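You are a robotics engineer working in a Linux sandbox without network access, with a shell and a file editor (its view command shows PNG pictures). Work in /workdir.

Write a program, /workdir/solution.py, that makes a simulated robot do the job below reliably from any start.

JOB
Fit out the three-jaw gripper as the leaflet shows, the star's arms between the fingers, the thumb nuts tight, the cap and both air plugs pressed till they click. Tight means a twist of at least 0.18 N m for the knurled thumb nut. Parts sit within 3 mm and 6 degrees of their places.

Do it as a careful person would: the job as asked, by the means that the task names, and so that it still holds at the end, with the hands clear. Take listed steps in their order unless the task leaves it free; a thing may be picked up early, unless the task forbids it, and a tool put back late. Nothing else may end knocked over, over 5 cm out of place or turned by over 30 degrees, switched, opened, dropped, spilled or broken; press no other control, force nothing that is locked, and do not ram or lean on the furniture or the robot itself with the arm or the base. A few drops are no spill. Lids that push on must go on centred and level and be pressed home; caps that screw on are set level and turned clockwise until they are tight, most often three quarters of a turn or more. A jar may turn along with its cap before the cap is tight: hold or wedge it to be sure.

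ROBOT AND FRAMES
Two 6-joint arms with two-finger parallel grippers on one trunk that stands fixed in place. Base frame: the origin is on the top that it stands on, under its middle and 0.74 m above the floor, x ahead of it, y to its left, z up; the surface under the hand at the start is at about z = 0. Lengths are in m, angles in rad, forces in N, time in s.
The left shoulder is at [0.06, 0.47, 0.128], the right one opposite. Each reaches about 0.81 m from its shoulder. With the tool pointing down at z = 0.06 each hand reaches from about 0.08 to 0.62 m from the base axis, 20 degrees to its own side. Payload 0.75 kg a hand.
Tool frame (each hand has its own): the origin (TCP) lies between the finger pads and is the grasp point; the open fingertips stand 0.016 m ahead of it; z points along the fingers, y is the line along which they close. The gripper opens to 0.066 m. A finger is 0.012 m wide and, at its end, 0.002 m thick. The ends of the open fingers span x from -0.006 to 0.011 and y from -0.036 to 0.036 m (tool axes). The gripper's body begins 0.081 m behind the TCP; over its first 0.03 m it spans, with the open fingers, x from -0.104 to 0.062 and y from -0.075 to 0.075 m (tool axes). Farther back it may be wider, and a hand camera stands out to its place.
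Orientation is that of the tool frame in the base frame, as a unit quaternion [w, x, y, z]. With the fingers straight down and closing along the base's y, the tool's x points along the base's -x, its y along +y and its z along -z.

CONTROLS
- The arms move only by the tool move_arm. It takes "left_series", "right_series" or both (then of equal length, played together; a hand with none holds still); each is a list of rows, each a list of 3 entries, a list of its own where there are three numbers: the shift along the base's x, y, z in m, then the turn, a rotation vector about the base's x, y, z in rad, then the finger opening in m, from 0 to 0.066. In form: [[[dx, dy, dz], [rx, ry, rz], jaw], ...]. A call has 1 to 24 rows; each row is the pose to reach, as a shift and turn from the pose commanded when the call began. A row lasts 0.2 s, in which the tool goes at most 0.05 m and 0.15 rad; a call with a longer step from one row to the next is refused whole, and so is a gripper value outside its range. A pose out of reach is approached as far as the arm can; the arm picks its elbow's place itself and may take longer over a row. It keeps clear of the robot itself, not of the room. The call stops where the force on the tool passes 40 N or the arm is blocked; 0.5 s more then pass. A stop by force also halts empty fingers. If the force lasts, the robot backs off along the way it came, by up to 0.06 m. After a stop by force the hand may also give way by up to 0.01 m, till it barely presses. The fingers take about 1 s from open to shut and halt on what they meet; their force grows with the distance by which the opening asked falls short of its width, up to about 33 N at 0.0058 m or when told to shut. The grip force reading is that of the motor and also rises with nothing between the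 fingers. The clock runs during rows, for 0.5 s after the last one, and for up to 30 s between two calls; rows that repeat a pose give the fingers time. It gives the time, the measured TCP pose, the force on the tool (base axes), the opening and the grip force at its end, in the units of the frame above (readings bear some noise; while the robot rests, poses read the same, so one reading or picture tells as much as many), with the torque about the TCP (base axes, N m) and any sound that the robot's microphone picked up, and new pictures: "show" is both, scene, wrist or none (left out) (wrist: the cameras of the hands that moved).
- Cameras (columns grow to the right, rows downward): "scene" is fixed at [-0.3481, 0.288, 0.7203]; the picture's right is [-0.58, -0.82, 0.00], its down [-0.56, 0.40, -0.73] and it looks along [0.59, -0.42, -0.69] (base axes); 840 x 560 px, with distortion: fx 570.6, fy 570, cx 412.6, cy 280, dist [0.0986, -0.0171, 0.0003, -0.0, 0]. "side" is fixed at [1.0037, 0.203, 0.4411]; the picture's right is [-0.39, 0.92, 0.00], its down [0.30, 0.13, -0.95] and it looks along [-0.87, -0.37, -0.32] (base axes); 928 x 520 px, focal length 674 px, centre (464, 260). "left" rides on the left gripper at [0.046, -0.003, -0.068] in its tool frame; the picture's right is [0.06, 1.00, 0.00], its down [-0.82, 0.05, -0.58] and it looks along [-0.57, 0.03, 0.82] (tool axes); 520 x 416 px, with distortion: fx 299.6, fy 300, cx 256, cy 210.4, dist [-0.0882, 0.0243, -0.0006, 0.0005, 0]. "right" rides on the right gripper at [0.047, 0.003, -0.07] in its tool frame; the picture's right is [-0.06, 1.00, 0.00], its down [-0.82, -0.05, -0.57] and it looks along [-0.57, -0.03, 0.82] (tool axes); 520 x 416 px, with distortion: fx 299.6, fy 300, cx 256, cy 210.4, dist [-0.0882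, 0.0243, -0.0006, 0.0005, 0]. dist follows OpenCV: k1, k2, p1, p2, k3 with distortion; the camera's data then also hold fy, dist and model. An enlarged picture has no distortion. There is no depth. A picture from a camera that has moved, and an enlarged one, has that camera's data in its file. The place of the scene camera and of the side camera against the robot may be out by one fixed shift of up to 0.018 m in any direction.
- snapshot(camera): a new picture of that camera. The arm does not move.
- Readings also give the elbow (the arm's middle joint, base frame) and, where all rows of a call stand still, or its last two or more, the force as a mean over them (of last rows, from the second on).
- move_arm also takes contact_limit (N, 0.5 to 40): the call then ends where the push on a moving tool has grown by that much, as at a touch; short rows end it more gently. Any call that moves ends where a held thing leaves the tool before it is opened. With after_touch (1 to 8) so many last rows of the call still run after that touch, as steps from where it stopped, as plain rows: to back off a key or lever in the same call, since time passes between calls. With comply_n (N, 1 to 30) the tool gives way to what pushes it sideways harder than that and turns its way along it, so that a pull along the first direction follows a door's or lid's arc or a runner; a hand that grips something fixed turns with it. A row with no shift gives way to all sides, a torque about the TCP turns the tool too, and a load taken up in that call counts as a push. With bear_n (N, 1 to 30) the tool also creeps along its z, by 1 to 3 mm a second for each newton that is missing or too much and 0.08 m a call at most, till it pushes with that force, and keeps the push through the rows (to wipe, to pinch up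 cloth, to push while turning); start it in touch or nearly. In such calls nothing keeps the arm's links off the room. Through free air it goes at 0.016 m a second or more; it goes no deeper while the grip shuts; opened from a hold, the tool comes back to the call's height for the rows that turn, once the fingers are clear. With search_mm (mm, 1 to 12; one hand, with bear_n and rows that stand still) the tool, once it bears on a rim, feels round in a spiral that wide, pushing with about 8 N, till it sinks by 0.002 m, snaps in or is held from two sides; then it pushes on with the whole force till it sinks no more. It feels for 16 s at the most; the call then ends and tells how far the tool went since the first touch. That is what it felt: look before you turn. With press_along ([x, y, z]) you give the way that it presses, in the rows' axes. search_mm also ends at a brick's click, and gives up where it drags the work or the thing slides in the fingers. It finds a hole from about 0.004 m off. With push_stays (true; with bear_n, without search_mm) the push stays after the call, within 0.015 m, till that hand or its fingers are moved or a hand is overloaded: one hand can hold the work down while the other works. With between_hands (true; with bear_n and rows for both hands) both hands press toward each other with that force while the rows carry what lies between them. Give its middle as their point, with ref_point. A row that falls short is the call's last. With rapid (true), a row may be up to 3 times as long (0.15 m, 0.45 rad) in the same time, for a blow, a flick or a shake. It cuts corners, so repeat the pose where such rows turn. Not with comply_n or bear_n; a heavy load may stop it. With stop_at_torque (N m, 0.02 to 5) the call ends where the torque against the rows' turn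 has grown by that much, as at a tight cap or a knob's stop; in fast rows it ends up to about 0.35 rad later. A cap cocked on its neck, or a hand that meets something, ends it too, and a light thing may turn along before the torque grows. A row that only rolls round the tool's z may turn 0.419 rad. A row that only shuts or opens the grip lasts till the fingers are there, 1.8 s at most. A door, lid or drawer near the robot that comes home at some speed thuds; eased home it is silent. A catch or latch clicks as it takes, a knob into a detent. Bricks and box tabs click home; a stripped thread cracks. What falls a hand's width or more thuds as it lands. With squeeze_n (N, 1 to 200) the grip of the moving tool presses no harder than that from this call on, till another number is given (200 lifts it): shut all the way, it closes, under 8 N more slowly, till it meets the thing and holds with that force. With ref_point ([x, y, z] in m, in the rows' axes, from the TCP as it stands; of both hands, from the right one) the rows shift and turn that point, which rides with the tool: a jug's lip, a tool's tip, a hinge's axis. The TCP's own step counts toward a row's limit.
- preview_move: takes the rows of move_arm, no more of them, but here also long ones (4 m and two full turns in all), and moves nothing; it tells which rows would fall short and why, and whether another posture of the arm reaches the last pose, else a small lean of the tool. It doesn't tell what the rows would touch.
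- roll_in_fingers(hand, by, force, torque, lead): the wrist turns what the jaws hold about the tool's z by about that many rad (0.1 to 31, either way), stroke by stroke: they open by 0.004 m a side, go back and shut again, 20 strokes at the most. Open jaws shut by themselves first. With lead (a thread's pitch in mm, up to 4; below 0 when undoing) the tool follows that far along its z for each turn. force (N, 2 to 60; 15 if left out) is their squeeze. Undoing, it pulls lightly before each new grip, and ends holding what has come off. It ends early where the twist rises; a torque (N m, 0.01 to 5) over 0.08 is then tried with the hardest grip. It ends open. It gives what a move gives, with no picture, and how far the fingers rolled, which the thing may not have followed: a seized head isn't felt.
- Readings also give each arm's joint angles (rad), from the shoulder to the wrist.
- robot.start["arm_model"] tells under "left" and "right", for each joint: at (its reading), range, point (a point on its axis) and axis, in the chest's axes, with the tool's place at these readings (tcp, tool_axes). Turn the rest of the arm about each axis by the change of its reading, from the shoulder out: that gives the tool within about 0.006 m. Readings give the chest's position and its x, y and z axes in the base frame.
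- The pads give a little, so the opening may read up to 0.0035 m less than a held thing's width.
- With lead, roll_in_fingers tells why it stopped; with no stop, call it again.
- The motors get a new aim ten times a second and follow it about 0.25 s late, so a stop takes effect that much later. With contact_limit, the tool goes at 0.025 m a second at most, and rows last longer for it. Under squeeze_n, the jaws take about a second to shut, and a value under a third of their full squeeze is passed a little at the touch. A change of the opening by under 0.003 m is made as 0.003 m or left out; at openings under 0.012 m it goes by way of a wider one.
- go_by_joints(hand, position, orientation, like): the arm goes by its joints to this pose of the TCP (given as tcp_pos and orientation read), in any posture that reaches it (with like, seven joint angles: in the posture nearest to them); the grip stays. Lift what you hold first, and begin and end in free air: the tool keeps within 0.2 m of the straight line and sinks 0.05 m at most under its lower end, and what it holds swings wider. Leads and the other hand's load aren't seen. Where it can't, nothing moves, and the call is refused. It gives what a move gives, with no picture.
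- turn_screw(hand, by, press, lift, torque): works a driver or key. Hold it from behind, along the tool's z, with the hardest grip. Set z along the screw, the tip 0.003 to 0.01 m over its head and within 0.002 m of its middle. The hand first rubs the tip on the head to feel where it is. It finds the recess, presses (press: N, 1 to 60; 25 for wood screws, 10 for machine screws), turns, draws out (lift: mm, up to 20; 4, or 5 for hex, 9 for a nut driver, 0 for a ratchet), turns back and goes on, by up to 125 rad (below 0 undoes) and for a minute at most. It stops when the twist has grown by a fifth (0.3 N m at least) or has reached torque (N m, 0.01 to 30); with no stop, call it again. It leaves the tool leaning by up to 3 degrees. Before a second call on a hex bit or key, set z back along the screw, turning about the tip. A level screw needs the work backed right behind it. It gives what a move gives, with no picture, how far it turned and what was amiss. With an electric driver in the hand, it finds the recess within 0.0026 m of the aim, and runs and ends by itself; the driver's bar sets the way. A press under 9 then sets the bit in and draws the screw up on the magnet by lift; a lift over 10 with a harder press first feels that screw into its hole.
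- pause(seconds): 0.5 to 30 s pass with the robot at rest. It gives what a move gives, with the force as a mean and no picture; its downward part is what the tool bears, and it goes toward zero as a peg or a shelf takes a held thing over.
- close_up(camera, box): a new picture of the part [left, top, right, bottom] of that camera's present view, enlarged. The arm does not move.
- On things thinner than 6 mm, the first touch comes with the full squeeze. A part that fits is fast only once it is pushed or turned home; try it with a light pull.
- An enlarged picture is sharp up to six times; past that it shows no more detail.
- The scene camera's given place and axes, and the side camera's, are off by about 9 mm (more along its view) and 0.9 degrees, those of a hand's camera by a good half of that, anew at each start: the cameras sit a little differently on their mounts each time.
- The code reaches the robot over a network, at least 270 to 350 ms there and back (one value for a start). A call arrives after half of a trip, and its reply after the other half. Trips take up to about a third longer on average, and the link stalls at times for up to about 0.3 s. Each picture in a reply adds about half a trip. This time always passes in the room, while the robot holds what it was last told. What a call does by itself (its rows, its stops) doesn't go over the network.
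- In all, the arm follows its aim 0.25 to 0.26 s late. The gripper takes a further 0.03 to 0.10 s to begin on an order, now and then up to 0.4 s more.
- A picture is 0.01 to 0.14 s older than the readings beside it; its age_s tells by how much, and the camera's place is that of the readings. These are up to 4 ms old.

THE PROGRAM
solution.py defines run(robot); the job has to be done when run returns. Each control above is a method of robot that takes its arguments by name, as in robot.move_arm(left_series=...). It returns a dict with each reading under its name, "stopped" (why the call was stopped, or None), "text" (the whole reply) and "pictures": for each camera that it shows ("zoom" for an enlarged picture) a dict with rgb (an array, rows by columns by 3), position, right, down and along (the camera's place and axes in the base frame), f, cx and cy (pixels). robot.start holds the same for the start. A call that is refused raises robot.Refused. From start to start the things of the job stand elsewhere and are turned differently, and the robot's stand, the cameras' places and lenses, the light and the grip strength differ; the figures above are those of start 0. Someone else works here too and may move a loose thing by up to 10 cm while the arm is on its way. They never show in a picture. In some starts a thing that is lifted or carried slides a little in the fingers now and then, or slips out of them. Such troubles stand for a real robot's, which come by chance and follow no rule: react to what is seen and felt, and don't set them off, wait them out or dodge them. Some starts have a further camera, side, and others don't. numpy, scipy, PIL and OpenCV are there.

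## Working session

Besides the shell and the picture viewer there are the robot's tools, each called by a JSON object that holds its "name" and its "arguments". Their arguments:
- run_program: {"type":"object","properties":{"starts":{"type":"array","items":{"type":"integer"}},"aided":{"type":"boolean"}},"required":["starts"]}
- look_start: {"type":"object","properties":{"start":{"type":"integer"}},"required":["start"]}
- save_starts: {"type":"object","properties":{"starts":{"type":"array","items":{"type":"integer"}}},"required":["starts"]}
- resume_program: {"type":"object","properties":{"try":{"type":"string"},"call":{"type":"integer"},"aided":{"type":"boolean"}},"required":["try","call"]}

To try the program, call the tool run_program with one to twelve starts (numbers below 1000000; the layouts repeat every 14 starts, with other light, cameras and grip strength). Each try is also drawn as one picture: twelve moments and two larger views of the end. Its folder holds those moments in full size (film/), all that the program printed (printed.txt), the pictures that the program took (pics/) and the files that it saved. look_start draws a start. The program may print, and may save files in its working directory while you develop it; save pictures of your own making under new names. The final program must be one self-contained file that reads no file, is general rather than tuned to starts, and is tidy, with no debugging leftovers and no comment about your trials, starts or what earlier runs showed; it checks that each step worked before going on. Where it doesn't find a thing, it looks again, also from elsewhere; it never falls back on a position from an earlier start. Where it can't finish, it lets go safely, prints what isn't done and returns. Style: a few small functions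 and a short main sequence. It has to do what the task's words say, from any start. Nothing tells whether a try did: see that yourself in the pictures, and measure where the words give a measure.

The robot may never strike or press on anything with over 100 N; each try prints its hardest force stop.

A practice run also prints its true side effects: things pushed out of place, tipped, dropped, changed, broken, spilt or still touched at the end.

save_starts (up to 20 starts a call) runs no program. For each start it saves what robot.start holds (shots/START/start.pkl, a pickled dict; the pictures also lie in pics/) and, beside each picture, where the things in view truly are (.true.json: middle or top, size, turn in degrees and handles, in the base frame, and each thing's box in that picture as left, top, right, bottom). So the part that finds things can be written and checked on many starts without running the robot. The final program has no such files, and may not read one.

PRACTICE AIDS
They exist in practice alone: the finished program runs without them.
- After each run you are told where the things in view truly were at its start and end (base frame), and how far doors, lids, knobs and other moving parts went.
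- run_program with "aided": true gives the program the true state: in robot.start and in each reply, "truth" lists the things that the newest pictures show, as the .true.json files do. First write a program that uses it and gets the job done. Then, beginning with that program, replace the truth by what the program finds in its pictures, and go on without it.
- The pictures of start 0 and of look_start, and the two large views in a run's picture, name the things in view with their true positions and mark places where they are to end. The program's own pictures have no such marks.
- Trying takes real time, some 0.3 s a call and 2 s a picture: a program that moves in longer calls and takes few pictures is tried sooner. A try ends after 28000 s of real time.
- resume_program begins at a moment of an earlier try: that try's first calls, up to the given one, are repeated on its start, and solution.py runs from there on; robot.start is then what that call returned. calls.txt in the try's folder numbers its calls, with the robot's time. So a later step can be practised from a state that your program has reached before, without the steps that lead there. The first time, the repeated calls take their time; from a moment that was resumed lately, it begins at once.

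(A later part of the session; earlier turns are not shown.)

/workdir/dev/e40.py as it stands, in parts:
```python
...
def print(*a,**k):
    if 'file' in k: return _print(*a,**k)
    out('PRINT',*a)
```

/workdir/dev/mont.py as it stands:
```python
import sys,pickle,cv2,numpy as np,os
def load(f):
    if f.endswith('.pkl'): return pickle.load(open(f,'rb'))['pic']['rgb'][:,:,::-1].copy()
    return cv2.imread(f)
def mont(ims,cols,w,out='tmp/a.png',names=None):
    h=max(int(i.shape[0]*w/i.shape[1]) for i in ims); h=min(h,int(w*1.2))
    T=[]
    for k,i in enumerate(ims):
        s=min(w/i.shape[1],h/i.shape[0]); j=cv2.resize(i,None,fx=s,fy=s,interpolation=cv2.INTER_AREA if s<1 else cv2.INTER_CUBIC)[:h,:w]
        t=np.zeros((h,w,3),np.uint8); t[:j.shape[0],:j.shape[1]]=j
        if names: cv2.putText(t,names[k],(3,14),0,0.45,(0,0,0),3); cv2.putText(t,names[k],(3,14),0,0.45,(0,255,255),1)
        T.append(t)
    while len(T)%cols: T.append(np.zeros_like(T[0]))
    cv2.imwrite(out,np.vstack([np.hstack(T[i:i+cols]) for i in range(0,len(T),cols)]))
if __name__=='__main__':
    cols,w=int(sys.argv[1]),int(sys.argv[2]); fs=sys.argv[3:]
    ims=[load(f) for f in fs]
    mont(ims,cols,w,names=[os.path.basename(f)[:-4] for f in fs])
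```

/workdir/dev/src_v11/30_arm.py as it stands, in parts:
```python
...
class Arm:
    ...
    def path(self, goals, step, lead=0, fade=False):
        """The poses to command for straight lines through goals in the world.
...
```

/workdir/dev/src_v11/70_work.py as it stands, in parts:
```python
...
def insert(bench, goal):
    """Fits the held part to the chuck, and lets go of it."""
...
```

View /workdir/tmp/a.png

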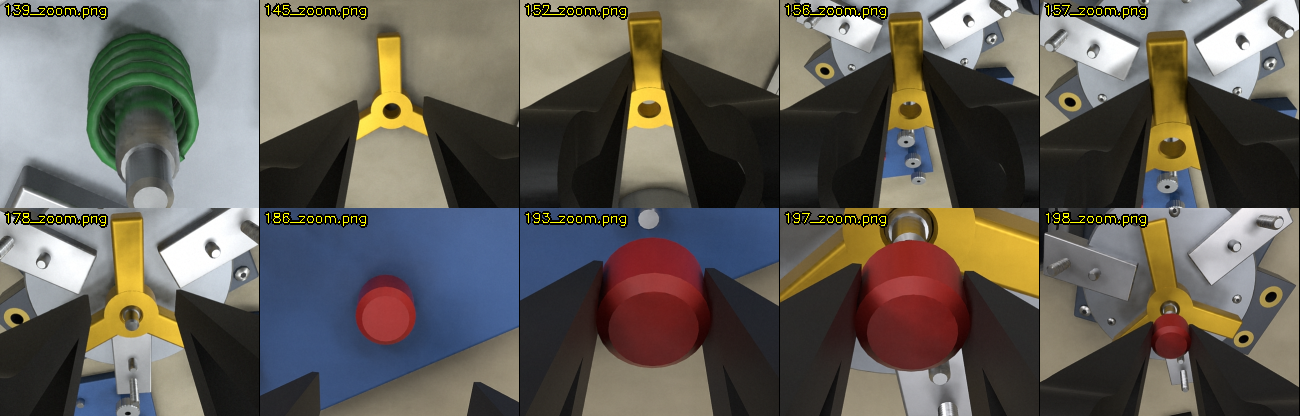

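{"name": "run_program", "arguments": {"starts": [236,248,249,250,251,252,253,254,255,256,257,258]}}

```text
start 236: the program ran to its end; ended at 1502 s after 785 calls; force stops 0; side effects: none; picture: runs/044_start236/film.png
truly, at the start (base frame, m): green spring middle [0.268, 0.126, 0.009], turned 30.0 degrees; pusher star middle [0.078, -0.2, 0.006], turned 5.0 degrees; gripper finger middle [0.254, -0.154, 0.015], turned -150.0 degrees; gripper finger middle [0.1, -0.094, 0.015], turned 167.0 degrees; gripper finger middle [0.171, -0.261, 0.015], turned -68.0 degrees; red cap middle [0.326, 0.275, 0.019], turned -169.0 degrees; knurled thumb nut middle [0.281, 0.21, 0.027], turned -169.0 degrees; knurled thumb nut middle [0.271, 0.264, 0.027], turned -169.0 degrees; knurled thumb nut middle [0.27, 0.329, 0.027], turned -5.0 degrees; blue air plug middle [0.167, 0.218, 0.027], turned 169.0 degrees; blue air plug middle [0.177, 0.267, 0.027], turned 169.0 degrees; parts board middle [0.298, 0.269, 0.01], turned 101.0 degrees; plug holder middle [0.172, 0.242, 0.013], turned 79.0 degrees
truly, at the end (base frame, m): green spring middle [0.135, 0.041, 0.092], turned -71.0 degrees; pusher star middle [0.131, 0.032, 0.107], turned -30.0 degrees; gripper finger middle [0.163, -0.008, 0.106], turned -60.0 degrees; gripper finger middle [0.079, 0.04, 0.106], turned 180.0 degrees; gripper finger middle [0.163, 0.088, 0.106], turned 60.0 degrees; red cap middle [0.135, 0.04, 0.121], turned 146.0 degrees; knurled thumb nut middle [0.066, 0.04, 0.118], turned 130.0 degrees; knurled thumb nut middle [0.17, 0.1, 0.118], turned 123.0 degrees; knurled thumb nut middle [0.169, -0.02, 0.118], turned -71.0 degrees; blue air plug middle [0.211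, 0.06, 0.076], turned -141.0 degrees; blue air plug middle [0.211, 0.02, 0.076], turned -125.0 degrees; parts board middle [0.298, 0.269, 0.01], turned 101.0 degrees; plug holder middle [0.172, 0.241, 0.013], turned 79.0 degrees
Trying again: the right arm stopped in row 7 (right hand): the held thing left the tool; the commanded pose is now the measured one.

start 248: the program ran to its end; ended at 1589 s after 814 calls; force stops 0; side effects: none; picture: runs/044_start248/film.png
truly, at the start (base frame, m): green spring middle [-0.003, 0.105, 0.009], turned -102.0 degrees; pusher star middle [0.014, -0.301, 0.006], turned -24.0 degrees; gripper finger middle [0.21, -0.186, 0.015], turned -155.0 degrees; gripper finger middle [0.158, -0.276, 0.015], turned -180.0 degrees; gripper finger middle [0.247, -0.359, 0.015], turned -132.0 degrees; red cap middle [0.204, 0.129, 0.019], turned -176.0 degrees; knurled thumb nut middle [0.152, 0.071, 0.027], turned -176.0 degrees; knurled thumb nut middle [0.13, 0.131, 0.027], turned 160.0 degrees; knurled thumb nut middle [0.145, 0.18, 0.027], turned -176.0 degrees; blue air plug middle [0.067, 0.132, 0.027], turned 171.0 degrees; blue air plug middle [0.074, 0.181, 0.027], turned 171.0 degrees; parts board middle [0.176, 0.127, 0.01], turned 94.0 degrees; plug holder middle [0.07, 0.157, 0.013], turned 81.0 degrees
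truly, at the end (base frame, m): pusher star middle [0.131, -0.068, 0.107], turned -30.0 degrees; gripper finger middle [0.163, -0.108, 0.106], turned -60.0 degrees; gripper finger middle [0.163, -0.012, 0.106], turned 60.0 degrees; gripper finger middle [0.079, -0.06, 0.106], turned -180.0 degrees; red cap middle [0.135, -0.06, 0.121], turned -93.0 degrees; knurled thumb nut middle [0.169, -0.12, 0.118], turned 172.0 degrees; knurled thumb nut middle [0.066, -0.06, 0.118], turned 101.0 degrees; knurled thumb nut middle [0.17, 0.0, 0.118], turned 145.0 degrees; blue air plug middle [0.211, -0.08, 0.076], turned -155.0 degrees; blue air plug middle [0.211, -0.04, 0.076], turned -116.0 degrees; parts board middle [0.176, 0.128, 0.01], turned 94.0 degrees; plug holder middle [0.07, 0.158, 0.013], turned 81.0 degrees

start 249: the program ran to its end; ended at 1491 s after 770 calls; force stops 0; side effects: none; picture: runs/044_start249/film.png
truly, at the start (base frame, m): green spring middle [0.219, 0.246, 0.021], turned -16.0 degrees; pusher star middle [0.026, -0.221, 0.006], turned 108.0 degrees; gripper finger middle [0.251, -0.156, 0.015], turned 161.0 degrees; gripper finger middle [0.297, -0.221, 0.015], turned -152.0 degrees; gripper finger middle [0.213, -0.302, 0.015], turned -179.0 degrees; red cap middle [0.21, 0.196, 0.019], turned -170.0 degrees; knurled thumb nut middle [0.165, 0.132, 0.027], turned -170.0 degrees; knurled thumb nut middle [0.155, 0.186, 0.027], turned -170.0 degrees; knurled thumb nut middle [0.145, 0.24, 0.027], turned -170.0 degrees; blue air plug middle [0.005, 0.163, 0.027], turned -178.0 degrees; blue air plug middle [0.004, 0.213, 0.027], turned -178.0 degrees; parts board middle [0.183, 0.191, 0.01], turned 100.0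 degrees; plug holder middle [0.004, 0.188, 0.013], turned 92.0 degrees
truly, at the end (base frame, m): green spring middle [0.135, -0.008, 0.092], turned -61.0 degrees; pusher star middle [0.144, -0.01, 0.107], turned 91.0 degrees; gripper finger middle [0.163, 0.038, 0.106], turned 60.0 degrees; gripper finger middle [0.08, -0.01, 0.106], turned 180.0 degrees; gripper finger middle [0.163, -0.059, 0.106], turned -60.0 degrees; red cap middle [0.135, -0.01, 0.121], turned 176.0 degrees; knurled thumb nut middle [0.169, -0.07, 0.118], turned 159.0 degrees; knurled thumb nut middle [0.17, 0.05, 0.118], turned 141.0 degrees; knurled thumb nut middle [0.066, -0.01, 0.118], turned -171.0 degrees; blue air plug middle [0.211, 0.01, 0.076], turned -88.0 degrees; blue air plug middle [0.211, -0.03, 0.076], turned -114.0 degrees; parts board middle [0.183, 0.191, 0.01], turned 100.0 degrees; plug holder middle [0.004, 0.189, 0.013], turned 92.0 degrees

start 250: the program ran to its end; ended at 1558 s after 846 calls; force stops 0; side effects: none; picture: runs/044_start250/film.png
truly, at the start (base frame, m): green spring middle [0.268, 0.126, 0.009], turned 30.0 degrees; pusher star middle [0.078, -0.2, 0.006], turned 5.0 degrees; gripper finger middle [0.254, -0.153, 0.015], turned -150.0 degrees; gripper finger middle [0.1, -0.094, 0.015], turned 167.0 degrees; gripper finger middle [0.171, -0.261, 0.015], turned -68.0 degrees; red cap middle [0.326, 0.275, 0.019], turned -169.0 degrees; knurled thumb nut middle [0.281, 0.21, 0.027], turned -169.0 degrees; knurled thumb nut middle [0.271, 0.264, 0.027], turned -169.0 degrees; knurled thumb nut middle [0.27, 0.329, 0.027], turned -5.0 degrees; blue air plug middle [0.167, 0.218, 0.027], turned 169.0 degrees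; blue air plug middle [0.177, 0.267, 0.027], turned 169.0 degrees; parts board middle [0.298, 0.269, 0.01], turned 101.0 degrees; plug holder middle [0.172, 0.242, 0.013], turned 79.0 degrees
truly, at the end (base frame, m): green spring middle [0.134, 0.042, 0.092], turned -47.0 degrees; pusher star middle [0.131, 0.032, 0.107], turned -30.0 degrees; gripper finger middle [0.079, 0.04, 0.106], turned -180.0 degrees; gripper finger middle [0.163, -0.008, 0.106], turned -60.0 degrees; gripper finger middle [0.163, 0.088, 0.106], turned 60.0 degrees; red cap middle [0.135, 0.04, 0.121], turned 135.0 degrees; knurled thumb nut middle [0.066, 0.04, 0.118], turned 136.0 degrees; knurled thumb nut middle [0.17, 0.1, 0.118], turned 113.0 degrees; knurled thumb nut middle [0.17, -0.02, 0.118], turned -70.0 degrees; blue air plug middle [0.211, 0.06, 0.076], turned -139.0 degrees; blue air plug middle [0.211, 0.02, 0.076], turned -124.0 degrees; parts board middle [0.298, 0.27, 0.01], turned 101.0 degrees; plug holder middle [0.171, 0.242, 0.013], turned 79.0 degrees
Trying again: the right arm stopped in row 7 (right hand): the held thing left the tool; the commanded pose is now the measured one.
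Trying again: the fingers did not close well on the nut.

start 251: the program ran to its end; ended at 3533 s after 1459 calls; force stops 0; side effects: none; picture: runs/044_start251/film.png
truly, at the start (base frame, m): green spring middle [0.254, 0.206, 0.009], turned 92.0 degrees; pusher star middle [0.157, -0.19, 0.006], turned 140.0 degrees; gripper finger middle [0.287, -0.145, 0.015], turned 57.0 degrees; gripper finger middle [0.265, -0.213, 0.015], turned 175.0 degrees; gripper finger middle [0.283, -0.269, 0.015], turned -167.0 degrees; red cap middle [0.201, 0.22, 0.019], turned -97.0 degrees; knurled thumb nut middle [0.124, 0.153, 0.027], turned 177.0 degrees; knurled thumb nut middle [0.126, 0.208, 0.027], turned 177.0 degrees; knurled thumb nut middle [0.148, 0.263, 0.027], turned 141.0 degrees; blue air plug middle [0.007, 0.155, 0.027], turned 170.0 degrees; blue air plug middle [0.016, 0.204, 0.027], turned 170.0 degrees; parts board middle [0.154, 0.207, 0.01], turned 87.0 degrees; plug holder middle [0.011, 0.18, 0.013], turned 80.0 degrees
truly, at the end (base frame, m): green spring middle [0.134, -0.009, 0.092], turned 51.0 degrees; pusher star middle [0.144, -0.01, 0.107], turned 91.0 degrees; gripper finger middle [0.163, 0.038, 0.106], turned 60.0 degrees; gripper finger middle [0.079, -0.01, 0.106], turned -180.0 degrees; gripper finger middle [0.162, -0.058, 0.106], turned -60.0 degrees; red cap middle [0.135, -0.01, 0.121], turned -76.0 degrees; knurled thumb nut middle [0.066, -0.01, 0.118], turned -28.0 degrees; knurled thumb nut middle [0.17, 0.05, 0.118], turned 129.0 degrees; knurled thumb nut middle [0.163, -0.061, 0.123], turned 141.0 degrees; blue air plug middle [0.007, 0.155, 0.027], turned 170.0 degrees; blue air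 plug middle [0.016, 0.204, 0.027], turned 170.0 degrees; parts board middle [0.154, 0.207, 0.01], turned 87.0 degrees; plug holder middle [0.011, 0.18, 0.013], turned 80.0 degrees
Trying again: the fingers met something beside the cap.
Trying again: the nut does not sit well.
Trying again: no nut was found.
Trying again: no nut was found.
Trying again: no nut was found.
Trying again: no nut was found.
Trying again: no nut was found.
Trying again: no nut was found.
Trying again: no nut was found.
Trying again: no nut was found.
Trying again: no nut was found.
Trying again: no nut was found.
Trying again: no nut was found.
Trying again: no nut was found.
Stopped: the nut could not be fitted. Not fitted: nut, plug, plug.

start 252: the program ran to its end; ended at 1582 s after 867 calls; force stops 0; side effects: none; picture: runs/044_start252/film.png
truly, at the start (base frame, m): green spring middle [0.323, -0.043, 0.009], turned 29.0 degrees; pusher star middle [-0.08, -0.138, 0.006], turned 93.0 degrees; gripper finger middle [0.239, -0.225, 0.015], turned 115.0 degrees; gripper finger middle [0.067, -0.192, 0.015], turned 172.0 degrees; gripper finger middle [0.015, -0.294, 0.015], turned 179.0 degrees; red cap middle [0.405, 0.039, 0.019], turned 114.0 degrees; knurled thumb nut middle [0.332, 0.067, 0.027], turned 114.0 degrees; knurled thumb nut middle [0.382, 0.09, 0.027], turned 114.0 degrees; knurled thumb nut middle [0.432, 0.113, 0.027], turned 114.0 degrees; blue air plug middle [0.095, 0.187, 0.027], turned 136.0 degrees; blue air plug middle [0.129, 0.223, 0.027], turned 136.0 degrees; parts board middle [0.394, 0.065, 0.01], turned 24.0 degrees; plug holder middle [0.112, 0.205, 0.013], turned 46.0 degrees; leaflet middle [-0.122, 0.173, 0.133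], turned 44.0 degrees
truly, at the end (base frame, m): green spring middle [0.159, -0.034, 0.092], turned 104.0 degrees; pusher star middle [0.165, -0.038, 0.107], turned 45.0 degrees; gripper finger middle [0.213, -0.018, 0.106], turned 15.0 degrees; gripper finger middle [0.12, 0.007, 0.106], turned 135.0 degrees; gripper finger middle [0.145, -0.086, 0.106], turned -105.0 degrees; red cap middle [0.159, -0.032, 0.121], turned 30.0 degrees; knurled thumb nut middle [0.226, -0.014, 0.118], turned 82.0 degrees; knurled thumb nut middle [0.11, 0.017, 0.118], turned 5.0 degrees; knurled thumb nut middle [0.141, -0.098, 0.118], turned 64.0 degrees; blue air plug middle [0.199, -0.1, 0.076], turned -150.0 degrees; blue air plug middle [0.227, -0.071, 0.076], turned -116.0 degrees; plug holder middle [0.111, 0.208, 0.013], turned 46.0 degrees; parts board middle [0.393, 0.066, 0.01], turned 24.0 degrees

start 253: the program ran to its end; ended at 1726 s after 931 calls; force stops 0; side effects: none; picture: runs/044_start253/film.png
truly, at the start (base frame, m): green spring middle [0.26, 0.273, 0.009], turned 1.0 degrees; pusher star middle [-0.094, -0.088, 0.006], turned 104.0 degrees; gripper finger middle [0.218, -0.185, 0.015], turned 139.0 degrees; gripper finger middle [0.06, -0.207, 0.015], turned -30.0 degrees; gripper finger middle [0.114, -0.306, 0.015], turned 169.0 degrees; red cap middle [0.426, -0.002, 0.019], turned 32.0 degrees; knurled thumb nut middle [0.347, 0.05, 0.027], turned 98.0 degrees; knurled thumb nut middle [0.401, 0.057, 0.027], turned 98.0 degrees; knurled thumb nut middle [0.456, 0.065, 0.027], turned 98.0 degrees; blue air plug middle [0.107, 0.136, 0.027], turned 163.0 degrees; blue air plug middle [0.122, 0.184, 0.027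], turned 163.0 degrees; parts board middle [0.405, 0.03, 0.01], turned 8.0 degrees; plug holder middle [0.115, 0.16, 0.013], turned 73.0 degrees
truly, at the end (base frame, m): green spring middle [0.16, -0.031, 0.092], turned -26.0 degrees; pusher star middle [0.165, -0.038, 0.107], turned 45.0 degrees; gripper finger middle [0.12, 0.007, 0.106], turned 135.0 degrees; gripper finger middle [0.213, -0.018, 0.106], turned 15.0 degrees; gripper finger middle [0.145, -0.086, 0.106], turned -105.0 degrees; red cap middle [0.159, -0.032, 0.121], turned 6.0 degrees; knurled thumb nut middle [0.11, 0.017, 0.118], turned 54.0 degrees; knurled thumb nut middle [0.226, -0.014, 0.118], turned 12.0 degrees; knurled thumb nut middle [0.141, -0.098, 0.118], turned 42.0 degrees; blue air plug middle [0.199, -0.1, 0.076], turned 151.0 degrees; blue air plug middle [0.227, -0.071, 0.076], turned 167.0 degrees; plug holder middle [0.115, 0.161, 0.013], turned 73.0 degrees; parts board middle [0.404, 0.032, 0.01], turned 8.0 degrees
Trying again: the fingers met something beside the star.

start 254: the program ran to its end; ended at 1524 s after 853 calls; force stops 0; side effects: none; picture: runs/044_start254/film.png
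truly, at the start (base frame, m): green spring middle [0.116, -0.118, 0.009], turned 45.0 degrees; pusher star middle [0.059, -0.266, 0.006], turned 95.0 degrees; gripper finger middle [0.221, -0.188, 0.015], turned -163.0 degrees; gripper finger middle [0.29, -0.123, 0.015], turned -175.0 degrees; gripper finger middle [0.231, -0.317, 0.015], turned 172.0 degrees; red cap middle [0.217, 0.206, 0.019], turned 59.0 degrees; knurled thumb nut middle [0.148, 0.161, 0.027], turned 155.0 degrees; knurled thumb nut middle [0.172, 0.211, 0.027], turned 155.0 degrees; knurled thumb nut middle [0.195, 0.26, 0.027], turned 155.0 degrees; blue air plug middle [0.019, 0.179, 0.027], turned 171.0 degrees; blue air plug middle [0.027, 0.229, 0.027], turned 171.0 degrees; parts board middle [0.197, 0.199, 0.01], turned 65.0 degrees; plug holder middle [0.023, 0.204, 0.013], turned 81.0 degrees
truly, at the end (base frame, m): green spring middle [0.137, -0.011, 0.092], turned 46.0 degrees; pusher star middle [0.131, -0.018, 0.107], turned -29.0 degrees; gripper finger middle [0.163, 0.038, 0.106], turned 60.0 degrees; gripper finger middle [0.163, -0.058, 0.106], turned -60.0 degrees; gripper finger middle [0.08, -0.01, 0.106], turned -180.0 degrees; red cap middle [0.135, -0.01, 0.121], turned 44.0 degrees; knurled thumb nut middle [0.169, -0.07, 0.118], turned 130.0 degrees; knurled thumb nut middle [0.17, 0.05, 0.118], turned 100.0 degrees; knurled thumb nut middle [0.066, -0.01, 0.118], turned 150.0 degrees; blue air plug middle [0.211, -0.03, 0.076], turned -94.0 degrees; blue air plug middle [0.211, 0.01, 0.076], turned -100.0 degrees; parts board middle [0.196, 0.199, 0.01], turned 64.0 degrees; plug holder middle [0.023, 0.204, 0.013], turned 81.0 degrees

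start 255: the program ran to its end; ended at 1496 s after 818 calls; force stops 0; side effects: none; picture: runs/044_start255/film.png
truly, at the start (base frame, m): green spring middle [0.071, 0.285, 0.009], turned -165.0 degrees; pusher star middle [0.013, -0.252, 0.006], turned 123.0 degrees; gripper finger middle [0.056, -0.143, 0.015], turned -176.0 degrees; gripper finger middle [0.186, -0.203, 0.015], turned -167.0 degrees; gripper finger middle [0.197, -0.33, 0.015], turned -162.0 degrees; red cap middle [0.299, 0.15, 0.019], turned -171.0 degrees; knurled thumb nut middle [0.256, 0.115, 0.027], turned 174.0 degrees; knurled thumb nut middle [0.262, 0.169, 0.027], turned 174.0 degrees; knurled thumb nut middle [0.268, 0.224, 0.027], turned 174.0 degrees; blue air plug middle [0.166, 0.234, 0.027], turned -157.0 degrees; blue air plug middle [0.147, 0.28, 0.027], turned -157.0 degrees; parts board middle [0.29, 0.166, 0.01], turned 84.0 degrees; plug holder middle [0.157, 0.257, 0.013], turned 113.0 degrees
truly, at the end (base frame, m): green spring middle [0.134, -0.008, 0.092], turned -174.0 degrees; pusher star middle [0.144, -0.01, 0.107], turned 91.0 degrees; gripper finger middle [0.163, -0.058, 0.106], turned -60.0 degrees; gripper finger middle [0.163, 0.038, 0.106], turned 60.0 degrees; gripper finger middle [0.079, -0.01, 0.106], turned 180.0 degrees; red cap middle [0.135, -0.01, 0.121], turned 158.0 degrees; knurled thumb nut middle [0.17, -0.07, 0.118], turned 137.0 degrees; knurled thumb nut middle [0.066, -0.01, 0.118], turned 173.0 degrees; knurled thumb nut middle [0.17, 0.05, 0.118], turned 127.0 degrees; blue air plug middle [0.211, -0.03, 0.076], turned -141.0 degrees; blue air plug middle [0.211, 0.01, 0.076], turned -82.0 degrees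; plug holder middle [0.157, 0.256, 0.013], turned 113.0 degrees; parts board middle [0.289, 0.167, 0.01], turned 83.0 degrees

start 256: the program ran to its end; ended at 1521 s after 809 calls; force stops 0; side effects: none; picture: runs/044_start256/film.png
truly, at the start (base frame, m): green spring middle [0.327, 0.326, 0.013], turned -147.0 degrees; pusher star middle [0.101, -0.13, 0.006], turned 66.0 degrees; gripper finger middle [0.278, -0.057, 0.015], turned -160.0 degrees; gripper finger middle [0.221, -0.121, 0.015], turned 54.0 degrees; gripper finger middle [0.273, -0.265, 0.015], turned -169.0 degrees; red cap middle [0.306, 0.23, 0.019], turned -170.0 degrees; knurled thumb nut middle [0.261, 0.166, 0.027], turned -170.0 degrees; knurled thumb nut middle [0.251, 0.22, 0.027], turned -170.0 degrees; knurled thumb nut middle [0.242, 0.275, 0.027], turned -170.0 degrees; blue air plug middle [0.018, 0.261, 0.027], turned 166.0 degrees; blue air plug middle [0.03, 0.309, 0.027], turned 166.0 degrees; parts board middle [0.279, 0.225, 0.01], turned 100.0 degrees; plug holder middle [0.024, 0.285, 0.013], turned 76.0 degrees
truly, at the end (base frame, m): green spring middle [0.135, 0.04, 0.092], turned 58.0 degrees; pusher star middle [0.144, 0.04, 0.107], turned 90.0 degrees; gripper finger middle [0.163, -0.008, 0.106], turned -60.0 degrees; gripper finger middle [0.162, 0.088, 0.106], turned 60.0 degrees; gripper finger middle [0.079, 0.04, 0.106], turned 180.0 degrees; red cap middle [0.135, 0.04, 0.121], turned 160.0 degrees; knurled thumb nut middle [0.17, -0.02, 0.118], turned 130.0 degrees; knurled thumb nut middle [0.17, 0.1, 0.118], turned 107.0 degrees; knurled thumb nut middle [0.066, 0.04, 0.118], turned 116.0 degrees; blue air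 plug middle [0.211, 0.02, 0.076], turned -88.0 degrees; blue air plug middle [0.211, 0.06, 0.076], turned -115.0 degrees; parts board middle [0.278, 0.226, 0.01], turned 100.0 degrees; plug holder middle [0.024, 0.286, 0.013], turned 76.0 degrees

start 257: the program ran to its end; ended at 2029 s after 1023 calls; force stops 0; side effects: none; picture: runs/044_start257/film.png
truly, at the start (base frame, m): green spring middle [0.016, 0.219, 0.009], turned 91.0 degrees; pusher star middle [0.1, -0.196, 0.006], turned 135.0 degrees; gripper finger middle [0.208, -0.084, 0.015], turned 159.0 degrees; gripper finger middle [0.288, -0.175, 0.015], turned 152.0 degrees; gripper finger middle [0.257, -0.293, 0.015], turned -74.0 degrees; red cap middle [0.353, 0.181, 0.019], turned -147.0 degrees; knurled thumb nut middle [0.335, 0.104, 0.027], turned -147.0 degrees; knurled thumb nut middle [0.306, 0.15, 0.027], turned -147.0 degrees; knurled thumb nut middle [0.276, 0.196, 0.027], turned -147.0 degrees; blue air plug middle [0.132, 0.28, 0.027], turned 145.0 degrees; blue air plug middle [0.161, 0.32, 0.027], turned 145.0 degrees; parts board middle [0.329, 0.165, 0.01], turned 123.0 degrees; plug holder middle [0.146, 0.3, 0.013], turned 55.0 degrees
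truly, at the end (base frame, m): green spring middle [0.184, 0.042, 0.092], turned 90.0 degrees; pusher star middle [0.194, 0.04, 0.107], turned 90.0 degrees; gripper finger middle [0.129, 0.04, 0.106], turned -180.0 degrees; gripper finger middle [0.213, -0.008, 0.106], turned -60.0 degrees; gripper finger middle [0.213, 0.088, 0.106], turned 60.0 degrees; red cap middle [0.185, 0.04, 0.121], turned -178.0 degrees; knurled thumb nut middle [0.116, 0.04, 0.118], turned -166.0 degrees; knurled thumb nut middle [0.22, -0.02, 0.118], turned -148.0 degrees; knurled thumb nut middle [0.22, 0.1, 0.118], turned 128.0 degrees; blue air plug middle [0.261, 0.02, 0.076], turned -139.0 degrees; blue air plug middle [0.261, 0.06, 0.076], turned -156.0 degrees; plug holder middle [0.146, 0.301, 0.013], turned 54.0 degrees; parts board middle [0.326, 0.167, 0.01], turned 123.0 degrees
Trying again: the finger is no longer there.
Trying again: the right arm stopped in row 1 (right hand): the held thing left the tool; the commanded pose is now the measured one.
Trying again: the right arm stopped in row 16 (right hand): the held thing left the tool; the commanded pose is now the measured one.
Trying again: the right arm stopped in row 7 (right hand): the held thing left the tool; the commanded pose is now the measured one.

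start 258: the program ran to its end; ended at 1560 s after 825 calls; force stops 0; side effects: none; picture: runs/044_start258/film.png
truly, at the start (base frame, m): green spring middle [0.054, 0.13, 0.009], turned 72.0 degrees; pusher star middle [-0.001, -0.152, 0.006], turned 92.0 degrees; gripper finger middle [0.206, -0.155, 0.015], turned -179.0 degrees; gripper finger middle [0.237, -0.209, 0.015], turned -162.0 degrees; gripper finger middle [0.22, -0.312, 0.015], turned 162.0 degrees; red cap middle [0.325, 0.132, 0.019], turned -156.0 degrees; knurled thumb nut middle [0.287, 0.034, 0.027], turned -47.0 degrees; knurled thumb nut middle [0.274, 0.109, 0.027], turned -156.0 degrees; knurled thumb nut middle [0.251, 0.159, 0.027], turned -156.0 degrees; blue air plug middle [0.144, 0.238, 0.027], turned 173.0 degrees; blue air plug middle [0.151, 0.288, 0.027], turned 173.0 degrees; parts board middle [0.299, 0.121, 0.01], turned 114.0 degrees; plug holder middle [0.147, 0.263, 0.013], turned 83.0 degrees
truly, at the end (base frame, m): green spring middle [0.136, -0.008, 0.092], turned 61.0 degrees; pusher star middle [0.144, -0.01, 0.107], turned 91.0 degrees; gripper finger middle [0.163, -0.058, 0.106], turned -58.0 degrees; gripper finger middle [0.079, -0.01, 0.106], turned 180.0 degrees; gripper finger middle [0.163, 0.038, 0.106], turned 60.0 degrees; red cap middle [0.135, -0.01, 0.121], turned -112.0 degrees; knurled thumb nut middle [0.066, -0.01, 0.118], turned -84.0 degrees; knurled thumb nut middle [0.17, 0.05, 0.118], turned 143.0 degrees; knurled thumb nut middle [0.169, -0.07, 0.118], turned 139.0 degrees; blue air plug middle [0.211, -0.03, 0.076], turned -114.0 degrees; blue air plug middle [0.211, 0.01, 0.076], turned -130.0 degrees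; plug holder middle [0.148, 0.265, 0.013], turned 83.0 degrees; parts board middle [0.3, 0.121, 0.01], turned 114.0 degrees
```

```bash
cd /workdir; python - <<'EOF'
import glob,sys
sys.path.insert(0,'/workdir/dev')
from mont import *
R='/workdir/runs/044_start251'
n=lambda s:int(s.split('/')[-1].split('_')[0])
f=sorted(glob.glob(R+'/pics/*.png'),key=n)
print([ (n(x),x.split('_')[-1][0]) for x in f if 640<n(x)<900])
EOF
awk '$1>660 && $1<860 && $4!="move_arm"{printf "%s:%s:%s ",$1,$2,substr($4,1,2)}' runs/044_start251/calls.txt
```

```text
[(699, 'z'), (705, 'z'), (713, 'z'), (717, 'z'), (718, 'z'), (728, 'z'), (731, 'z'), (732, 'z'), (735, 'l'), (736, 'z'), (737, 'z'), (738, 'z'), (740, 'l'), (741, 'z'), (743, 'l'), (744, 'z'), (748, 'r'), (749, 'z'), (751, 'r'), (752, 'z'), (754, 'r'), (756, 'r'), (757, 'z'), (759, 'r'), (760, 'z'), (761, 'z'), (763, 'r'), (766, 'r'), (767, 'z'), (771, 'r'), (774, 'l'), (775, 'z'), (777, 'l'), (778, 'z'), (779, 'z'), (781, 'l'), (784, 'l'), (785, 'z'), (788, 'l'), (793, 'z'), (794, 'z'), (798, 'l'), (799, 'z'), (800, 'z'), (801, 'z'), (802, 'z'), (804, 'l'), (806, 'l'), (809, 'r'), (810, 'z'), (812, 'r'), (813, 'z'), (815, 'r'), (817, 'r'), (818, 'z'), (820, 'r'), (821, 'z'), (822, 'z'), (824, 'r'), (828, 'r'), (829, 'z'), (832, 'r'), (835, 'l'), (836, 'z'), (838, 'l'), (839, 'z'), (840, 'z'), (842, 'l'), (845, 'l'), (846, 'z'), (849, 'l'), (855, 'z'), (856, 'z'), (859, 'l'), (860, 'z'), (861, 'z'), (862, 'z'), (864, 'l'), (865, 'z'), (867, 'l'), (870, 'r'), (871, 'z'), (873, 'r'), (874, 'z'), (876, 'r'), (878, 'r'), (879, 'z'), (881, 'r'), (882, 'z'), (883, 'z'), (885, 'r'), (889, 'r'), (890, 'z'), (893, 'r'), (896, 'l'), (897, 'z'), (899, 'l')]
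662:1231.4:cl 663:1232.2:cl 673:1245.0:cl 675:1250.3:go 676:1250.6:cl 677:1251.2:cl 680:1259.6:sn 681:1260.2:cl 682:1263.9:cl 683:1267.3:cl 685:1273.6:sn 686:1274.2:cl 688:1280.9:sn 689:1281.5:cl 692:1295.0:sn 693:1295.6:cl 695:1302.4:sn 696:1303.0:cl 698:1309.9:sn 700:1315.0:sn 701:1315.6:cl 703:1323.2:sn 704:1323.8:cl 705:1327.0:cl 707:1336.2:sn 710:1345.6:sn 711:1346.2:cl 714:1356.9:sn 717:1366.9:sn 718:1367.5:cl 720:1374.3:sn 721:1375.0:cl 722:1378.5:cl 724:1387.6:sn 727:1396.8:sn 728:1397.5:cl 731:1408.3:sn 735:1424.2:go 736:1424.5:cl 737:1425.2:cl 740:1433.3:sn 741:1433.9:cl 742:1437.5:cl 743:1441.0:cl 744:1444.7:cl 746:1450.9:sn 748:1455.0:sn 751:1465.5:sn 752:1466.1:cl 754:1472.8:sn 755:1473.4:cl 757:1480.2:sn 759:1485.1:sn 760:1485.7:cl 762:1493.0:sn 763:1493.5:cl 764:1496.7:cl 766:1505.9:sn 769:1514.9:sn 770:1515.5:cl 773:1526.4:sn 776:1536.3:sn 777:1536.9:cl 779:1544.5:sn 780:1545.1:cl 781:1548.9:cl 783:1558.2:sn 786:1567.3:sn 787:1567.9:cl 790:1578.7:sn 794:1594.3:go 795:1594.7:cl 796:1595.2:cl 799:1603.2:sn 800:1603.8:cl 801:1607.6:cl 802:1611.1:cl 804:1617.5:sn 805:1618.1:cl 807:1625.1:sn 810:1635.6:sn 811:1636.2:cl 813:1642.4:sn 814:1643.0:cl 816:1650.1:sn 818:1655.0:sn 819:1655.6:cl 821:1663.0:sn 822:1663.6:cl 823:1667.0:cl 825:1676.0:sn 828:1685.1:sn 829:1685.7:cl 832:1696.3:sn 835:1706.2:sn 836:1706.8:cl 838:1713.5:sn 839:1714.1:cl 840:1716.7:cl 842:1724.9:sn 845:1733.9:sn 846:1734.5:cl 849:1744.6:sn 853:1760.2:go 854:1760.5:cl 855:1761.1:cl 858:1770.9:sn 859:1771.5:cl 
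```

```bash
cd /workdir; python - <<'EOF'
import glob,sys
sys.path.insert(0,'/workdir/dev')
from mont import *
R='/workdir/runs/044_start251'
n=lambda s:int(s.split('/')[-1].split('_')[0])
f=[x for x in sorted(glob.glob(R+'/pics/*.png'),key=n) if n(x) in (699,705,713,717,718,728,731,732,794)]
h=[x for x in sorted(glob.glob('/workdir/runs/044_start248/pics/*zoom.png'),key=n) if 95<n(x)<150]
g=f+h[-3:]
mont([load(x) for x in g],4,360,'/workdir/tmp/a.png',[x.split('start')[-1].replace('/pics/',' ') for x in g])
EOF
awk '$1>636 && $1<664{printf "%s:%s:%s ",$1,$2,substr($4,1,2)}' runs/044_start251/calls.txt
```

```text
637:1174.9:mo 638:1176.3:mo 639:1177.4:mo 640:1178.4:mo 641:1179.5:mo 642:1180.5:mo 643:1182.6:mo 644:1185.0:mo 645:1185.3:cl 646:1195.7:mo 647:1200.2:mo 648:1200.5:pr 649:1200.8:pr 650:1206.5:mo 651:1206.9:cl 652:1211.7:mo 653:1212.9:mo 654:1214.5:mo 655:1215.8:mo 656:1217.2:mo 657:1219.5:mo 658:1219.9:cl 659:1225.9:mo 660:1229.6:mo 661:1231.0:mo 662:1231.4:cl 663:1232.2:cl 
```

View /workdir/tmp/a.png

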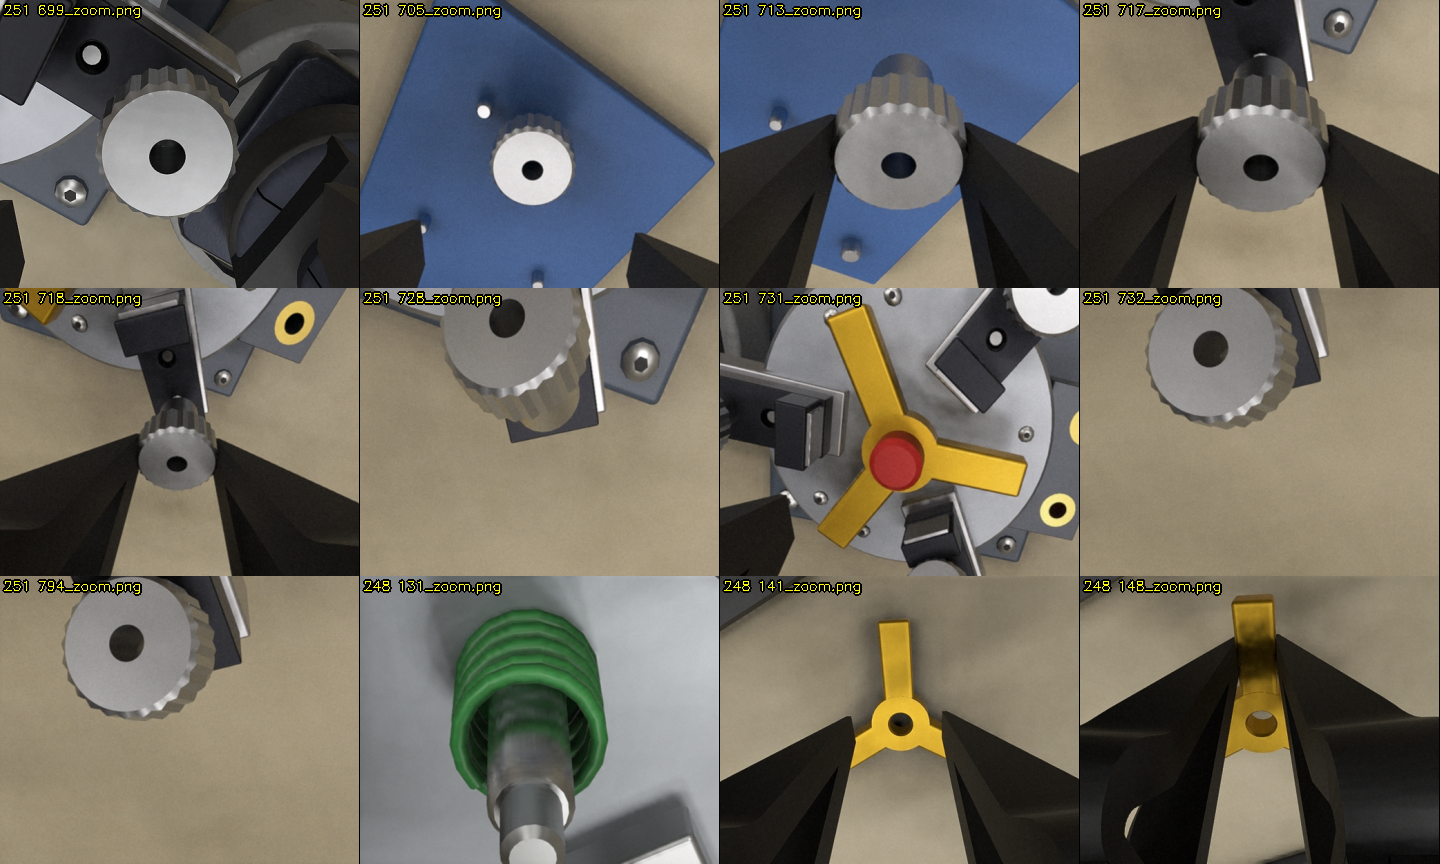

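```bash
cd /workdir; cmp solution.py runs/044_start258/solution.py && cmp solution.py dev/final_v11.py && echo "solution.py is the file of the last run"; grep -cE "pickle|open\(|truth" solution.py; grep -c "left the tool" runs/044_start*/printed.txt
```

```text
solution.py is the file of the last run
0
runs/044_start236/printed.txt:1
runs/044_start248/printed.txt:0
runs/044_start249/printed.txt:0
runs/044_start250/printed.txt:1
runs/044_start251/printed.txt:0
runs/044_start252/printed.txt:0
runs/044_start253/printed.txt:0
runs/044_start254/printed.txt:0
runs/044_start255/printed.txt:0
runs/044_start256/printed.txt:0
runs/044_start257/printed.txt:3
runs/044_start258/printed.txt:0
```

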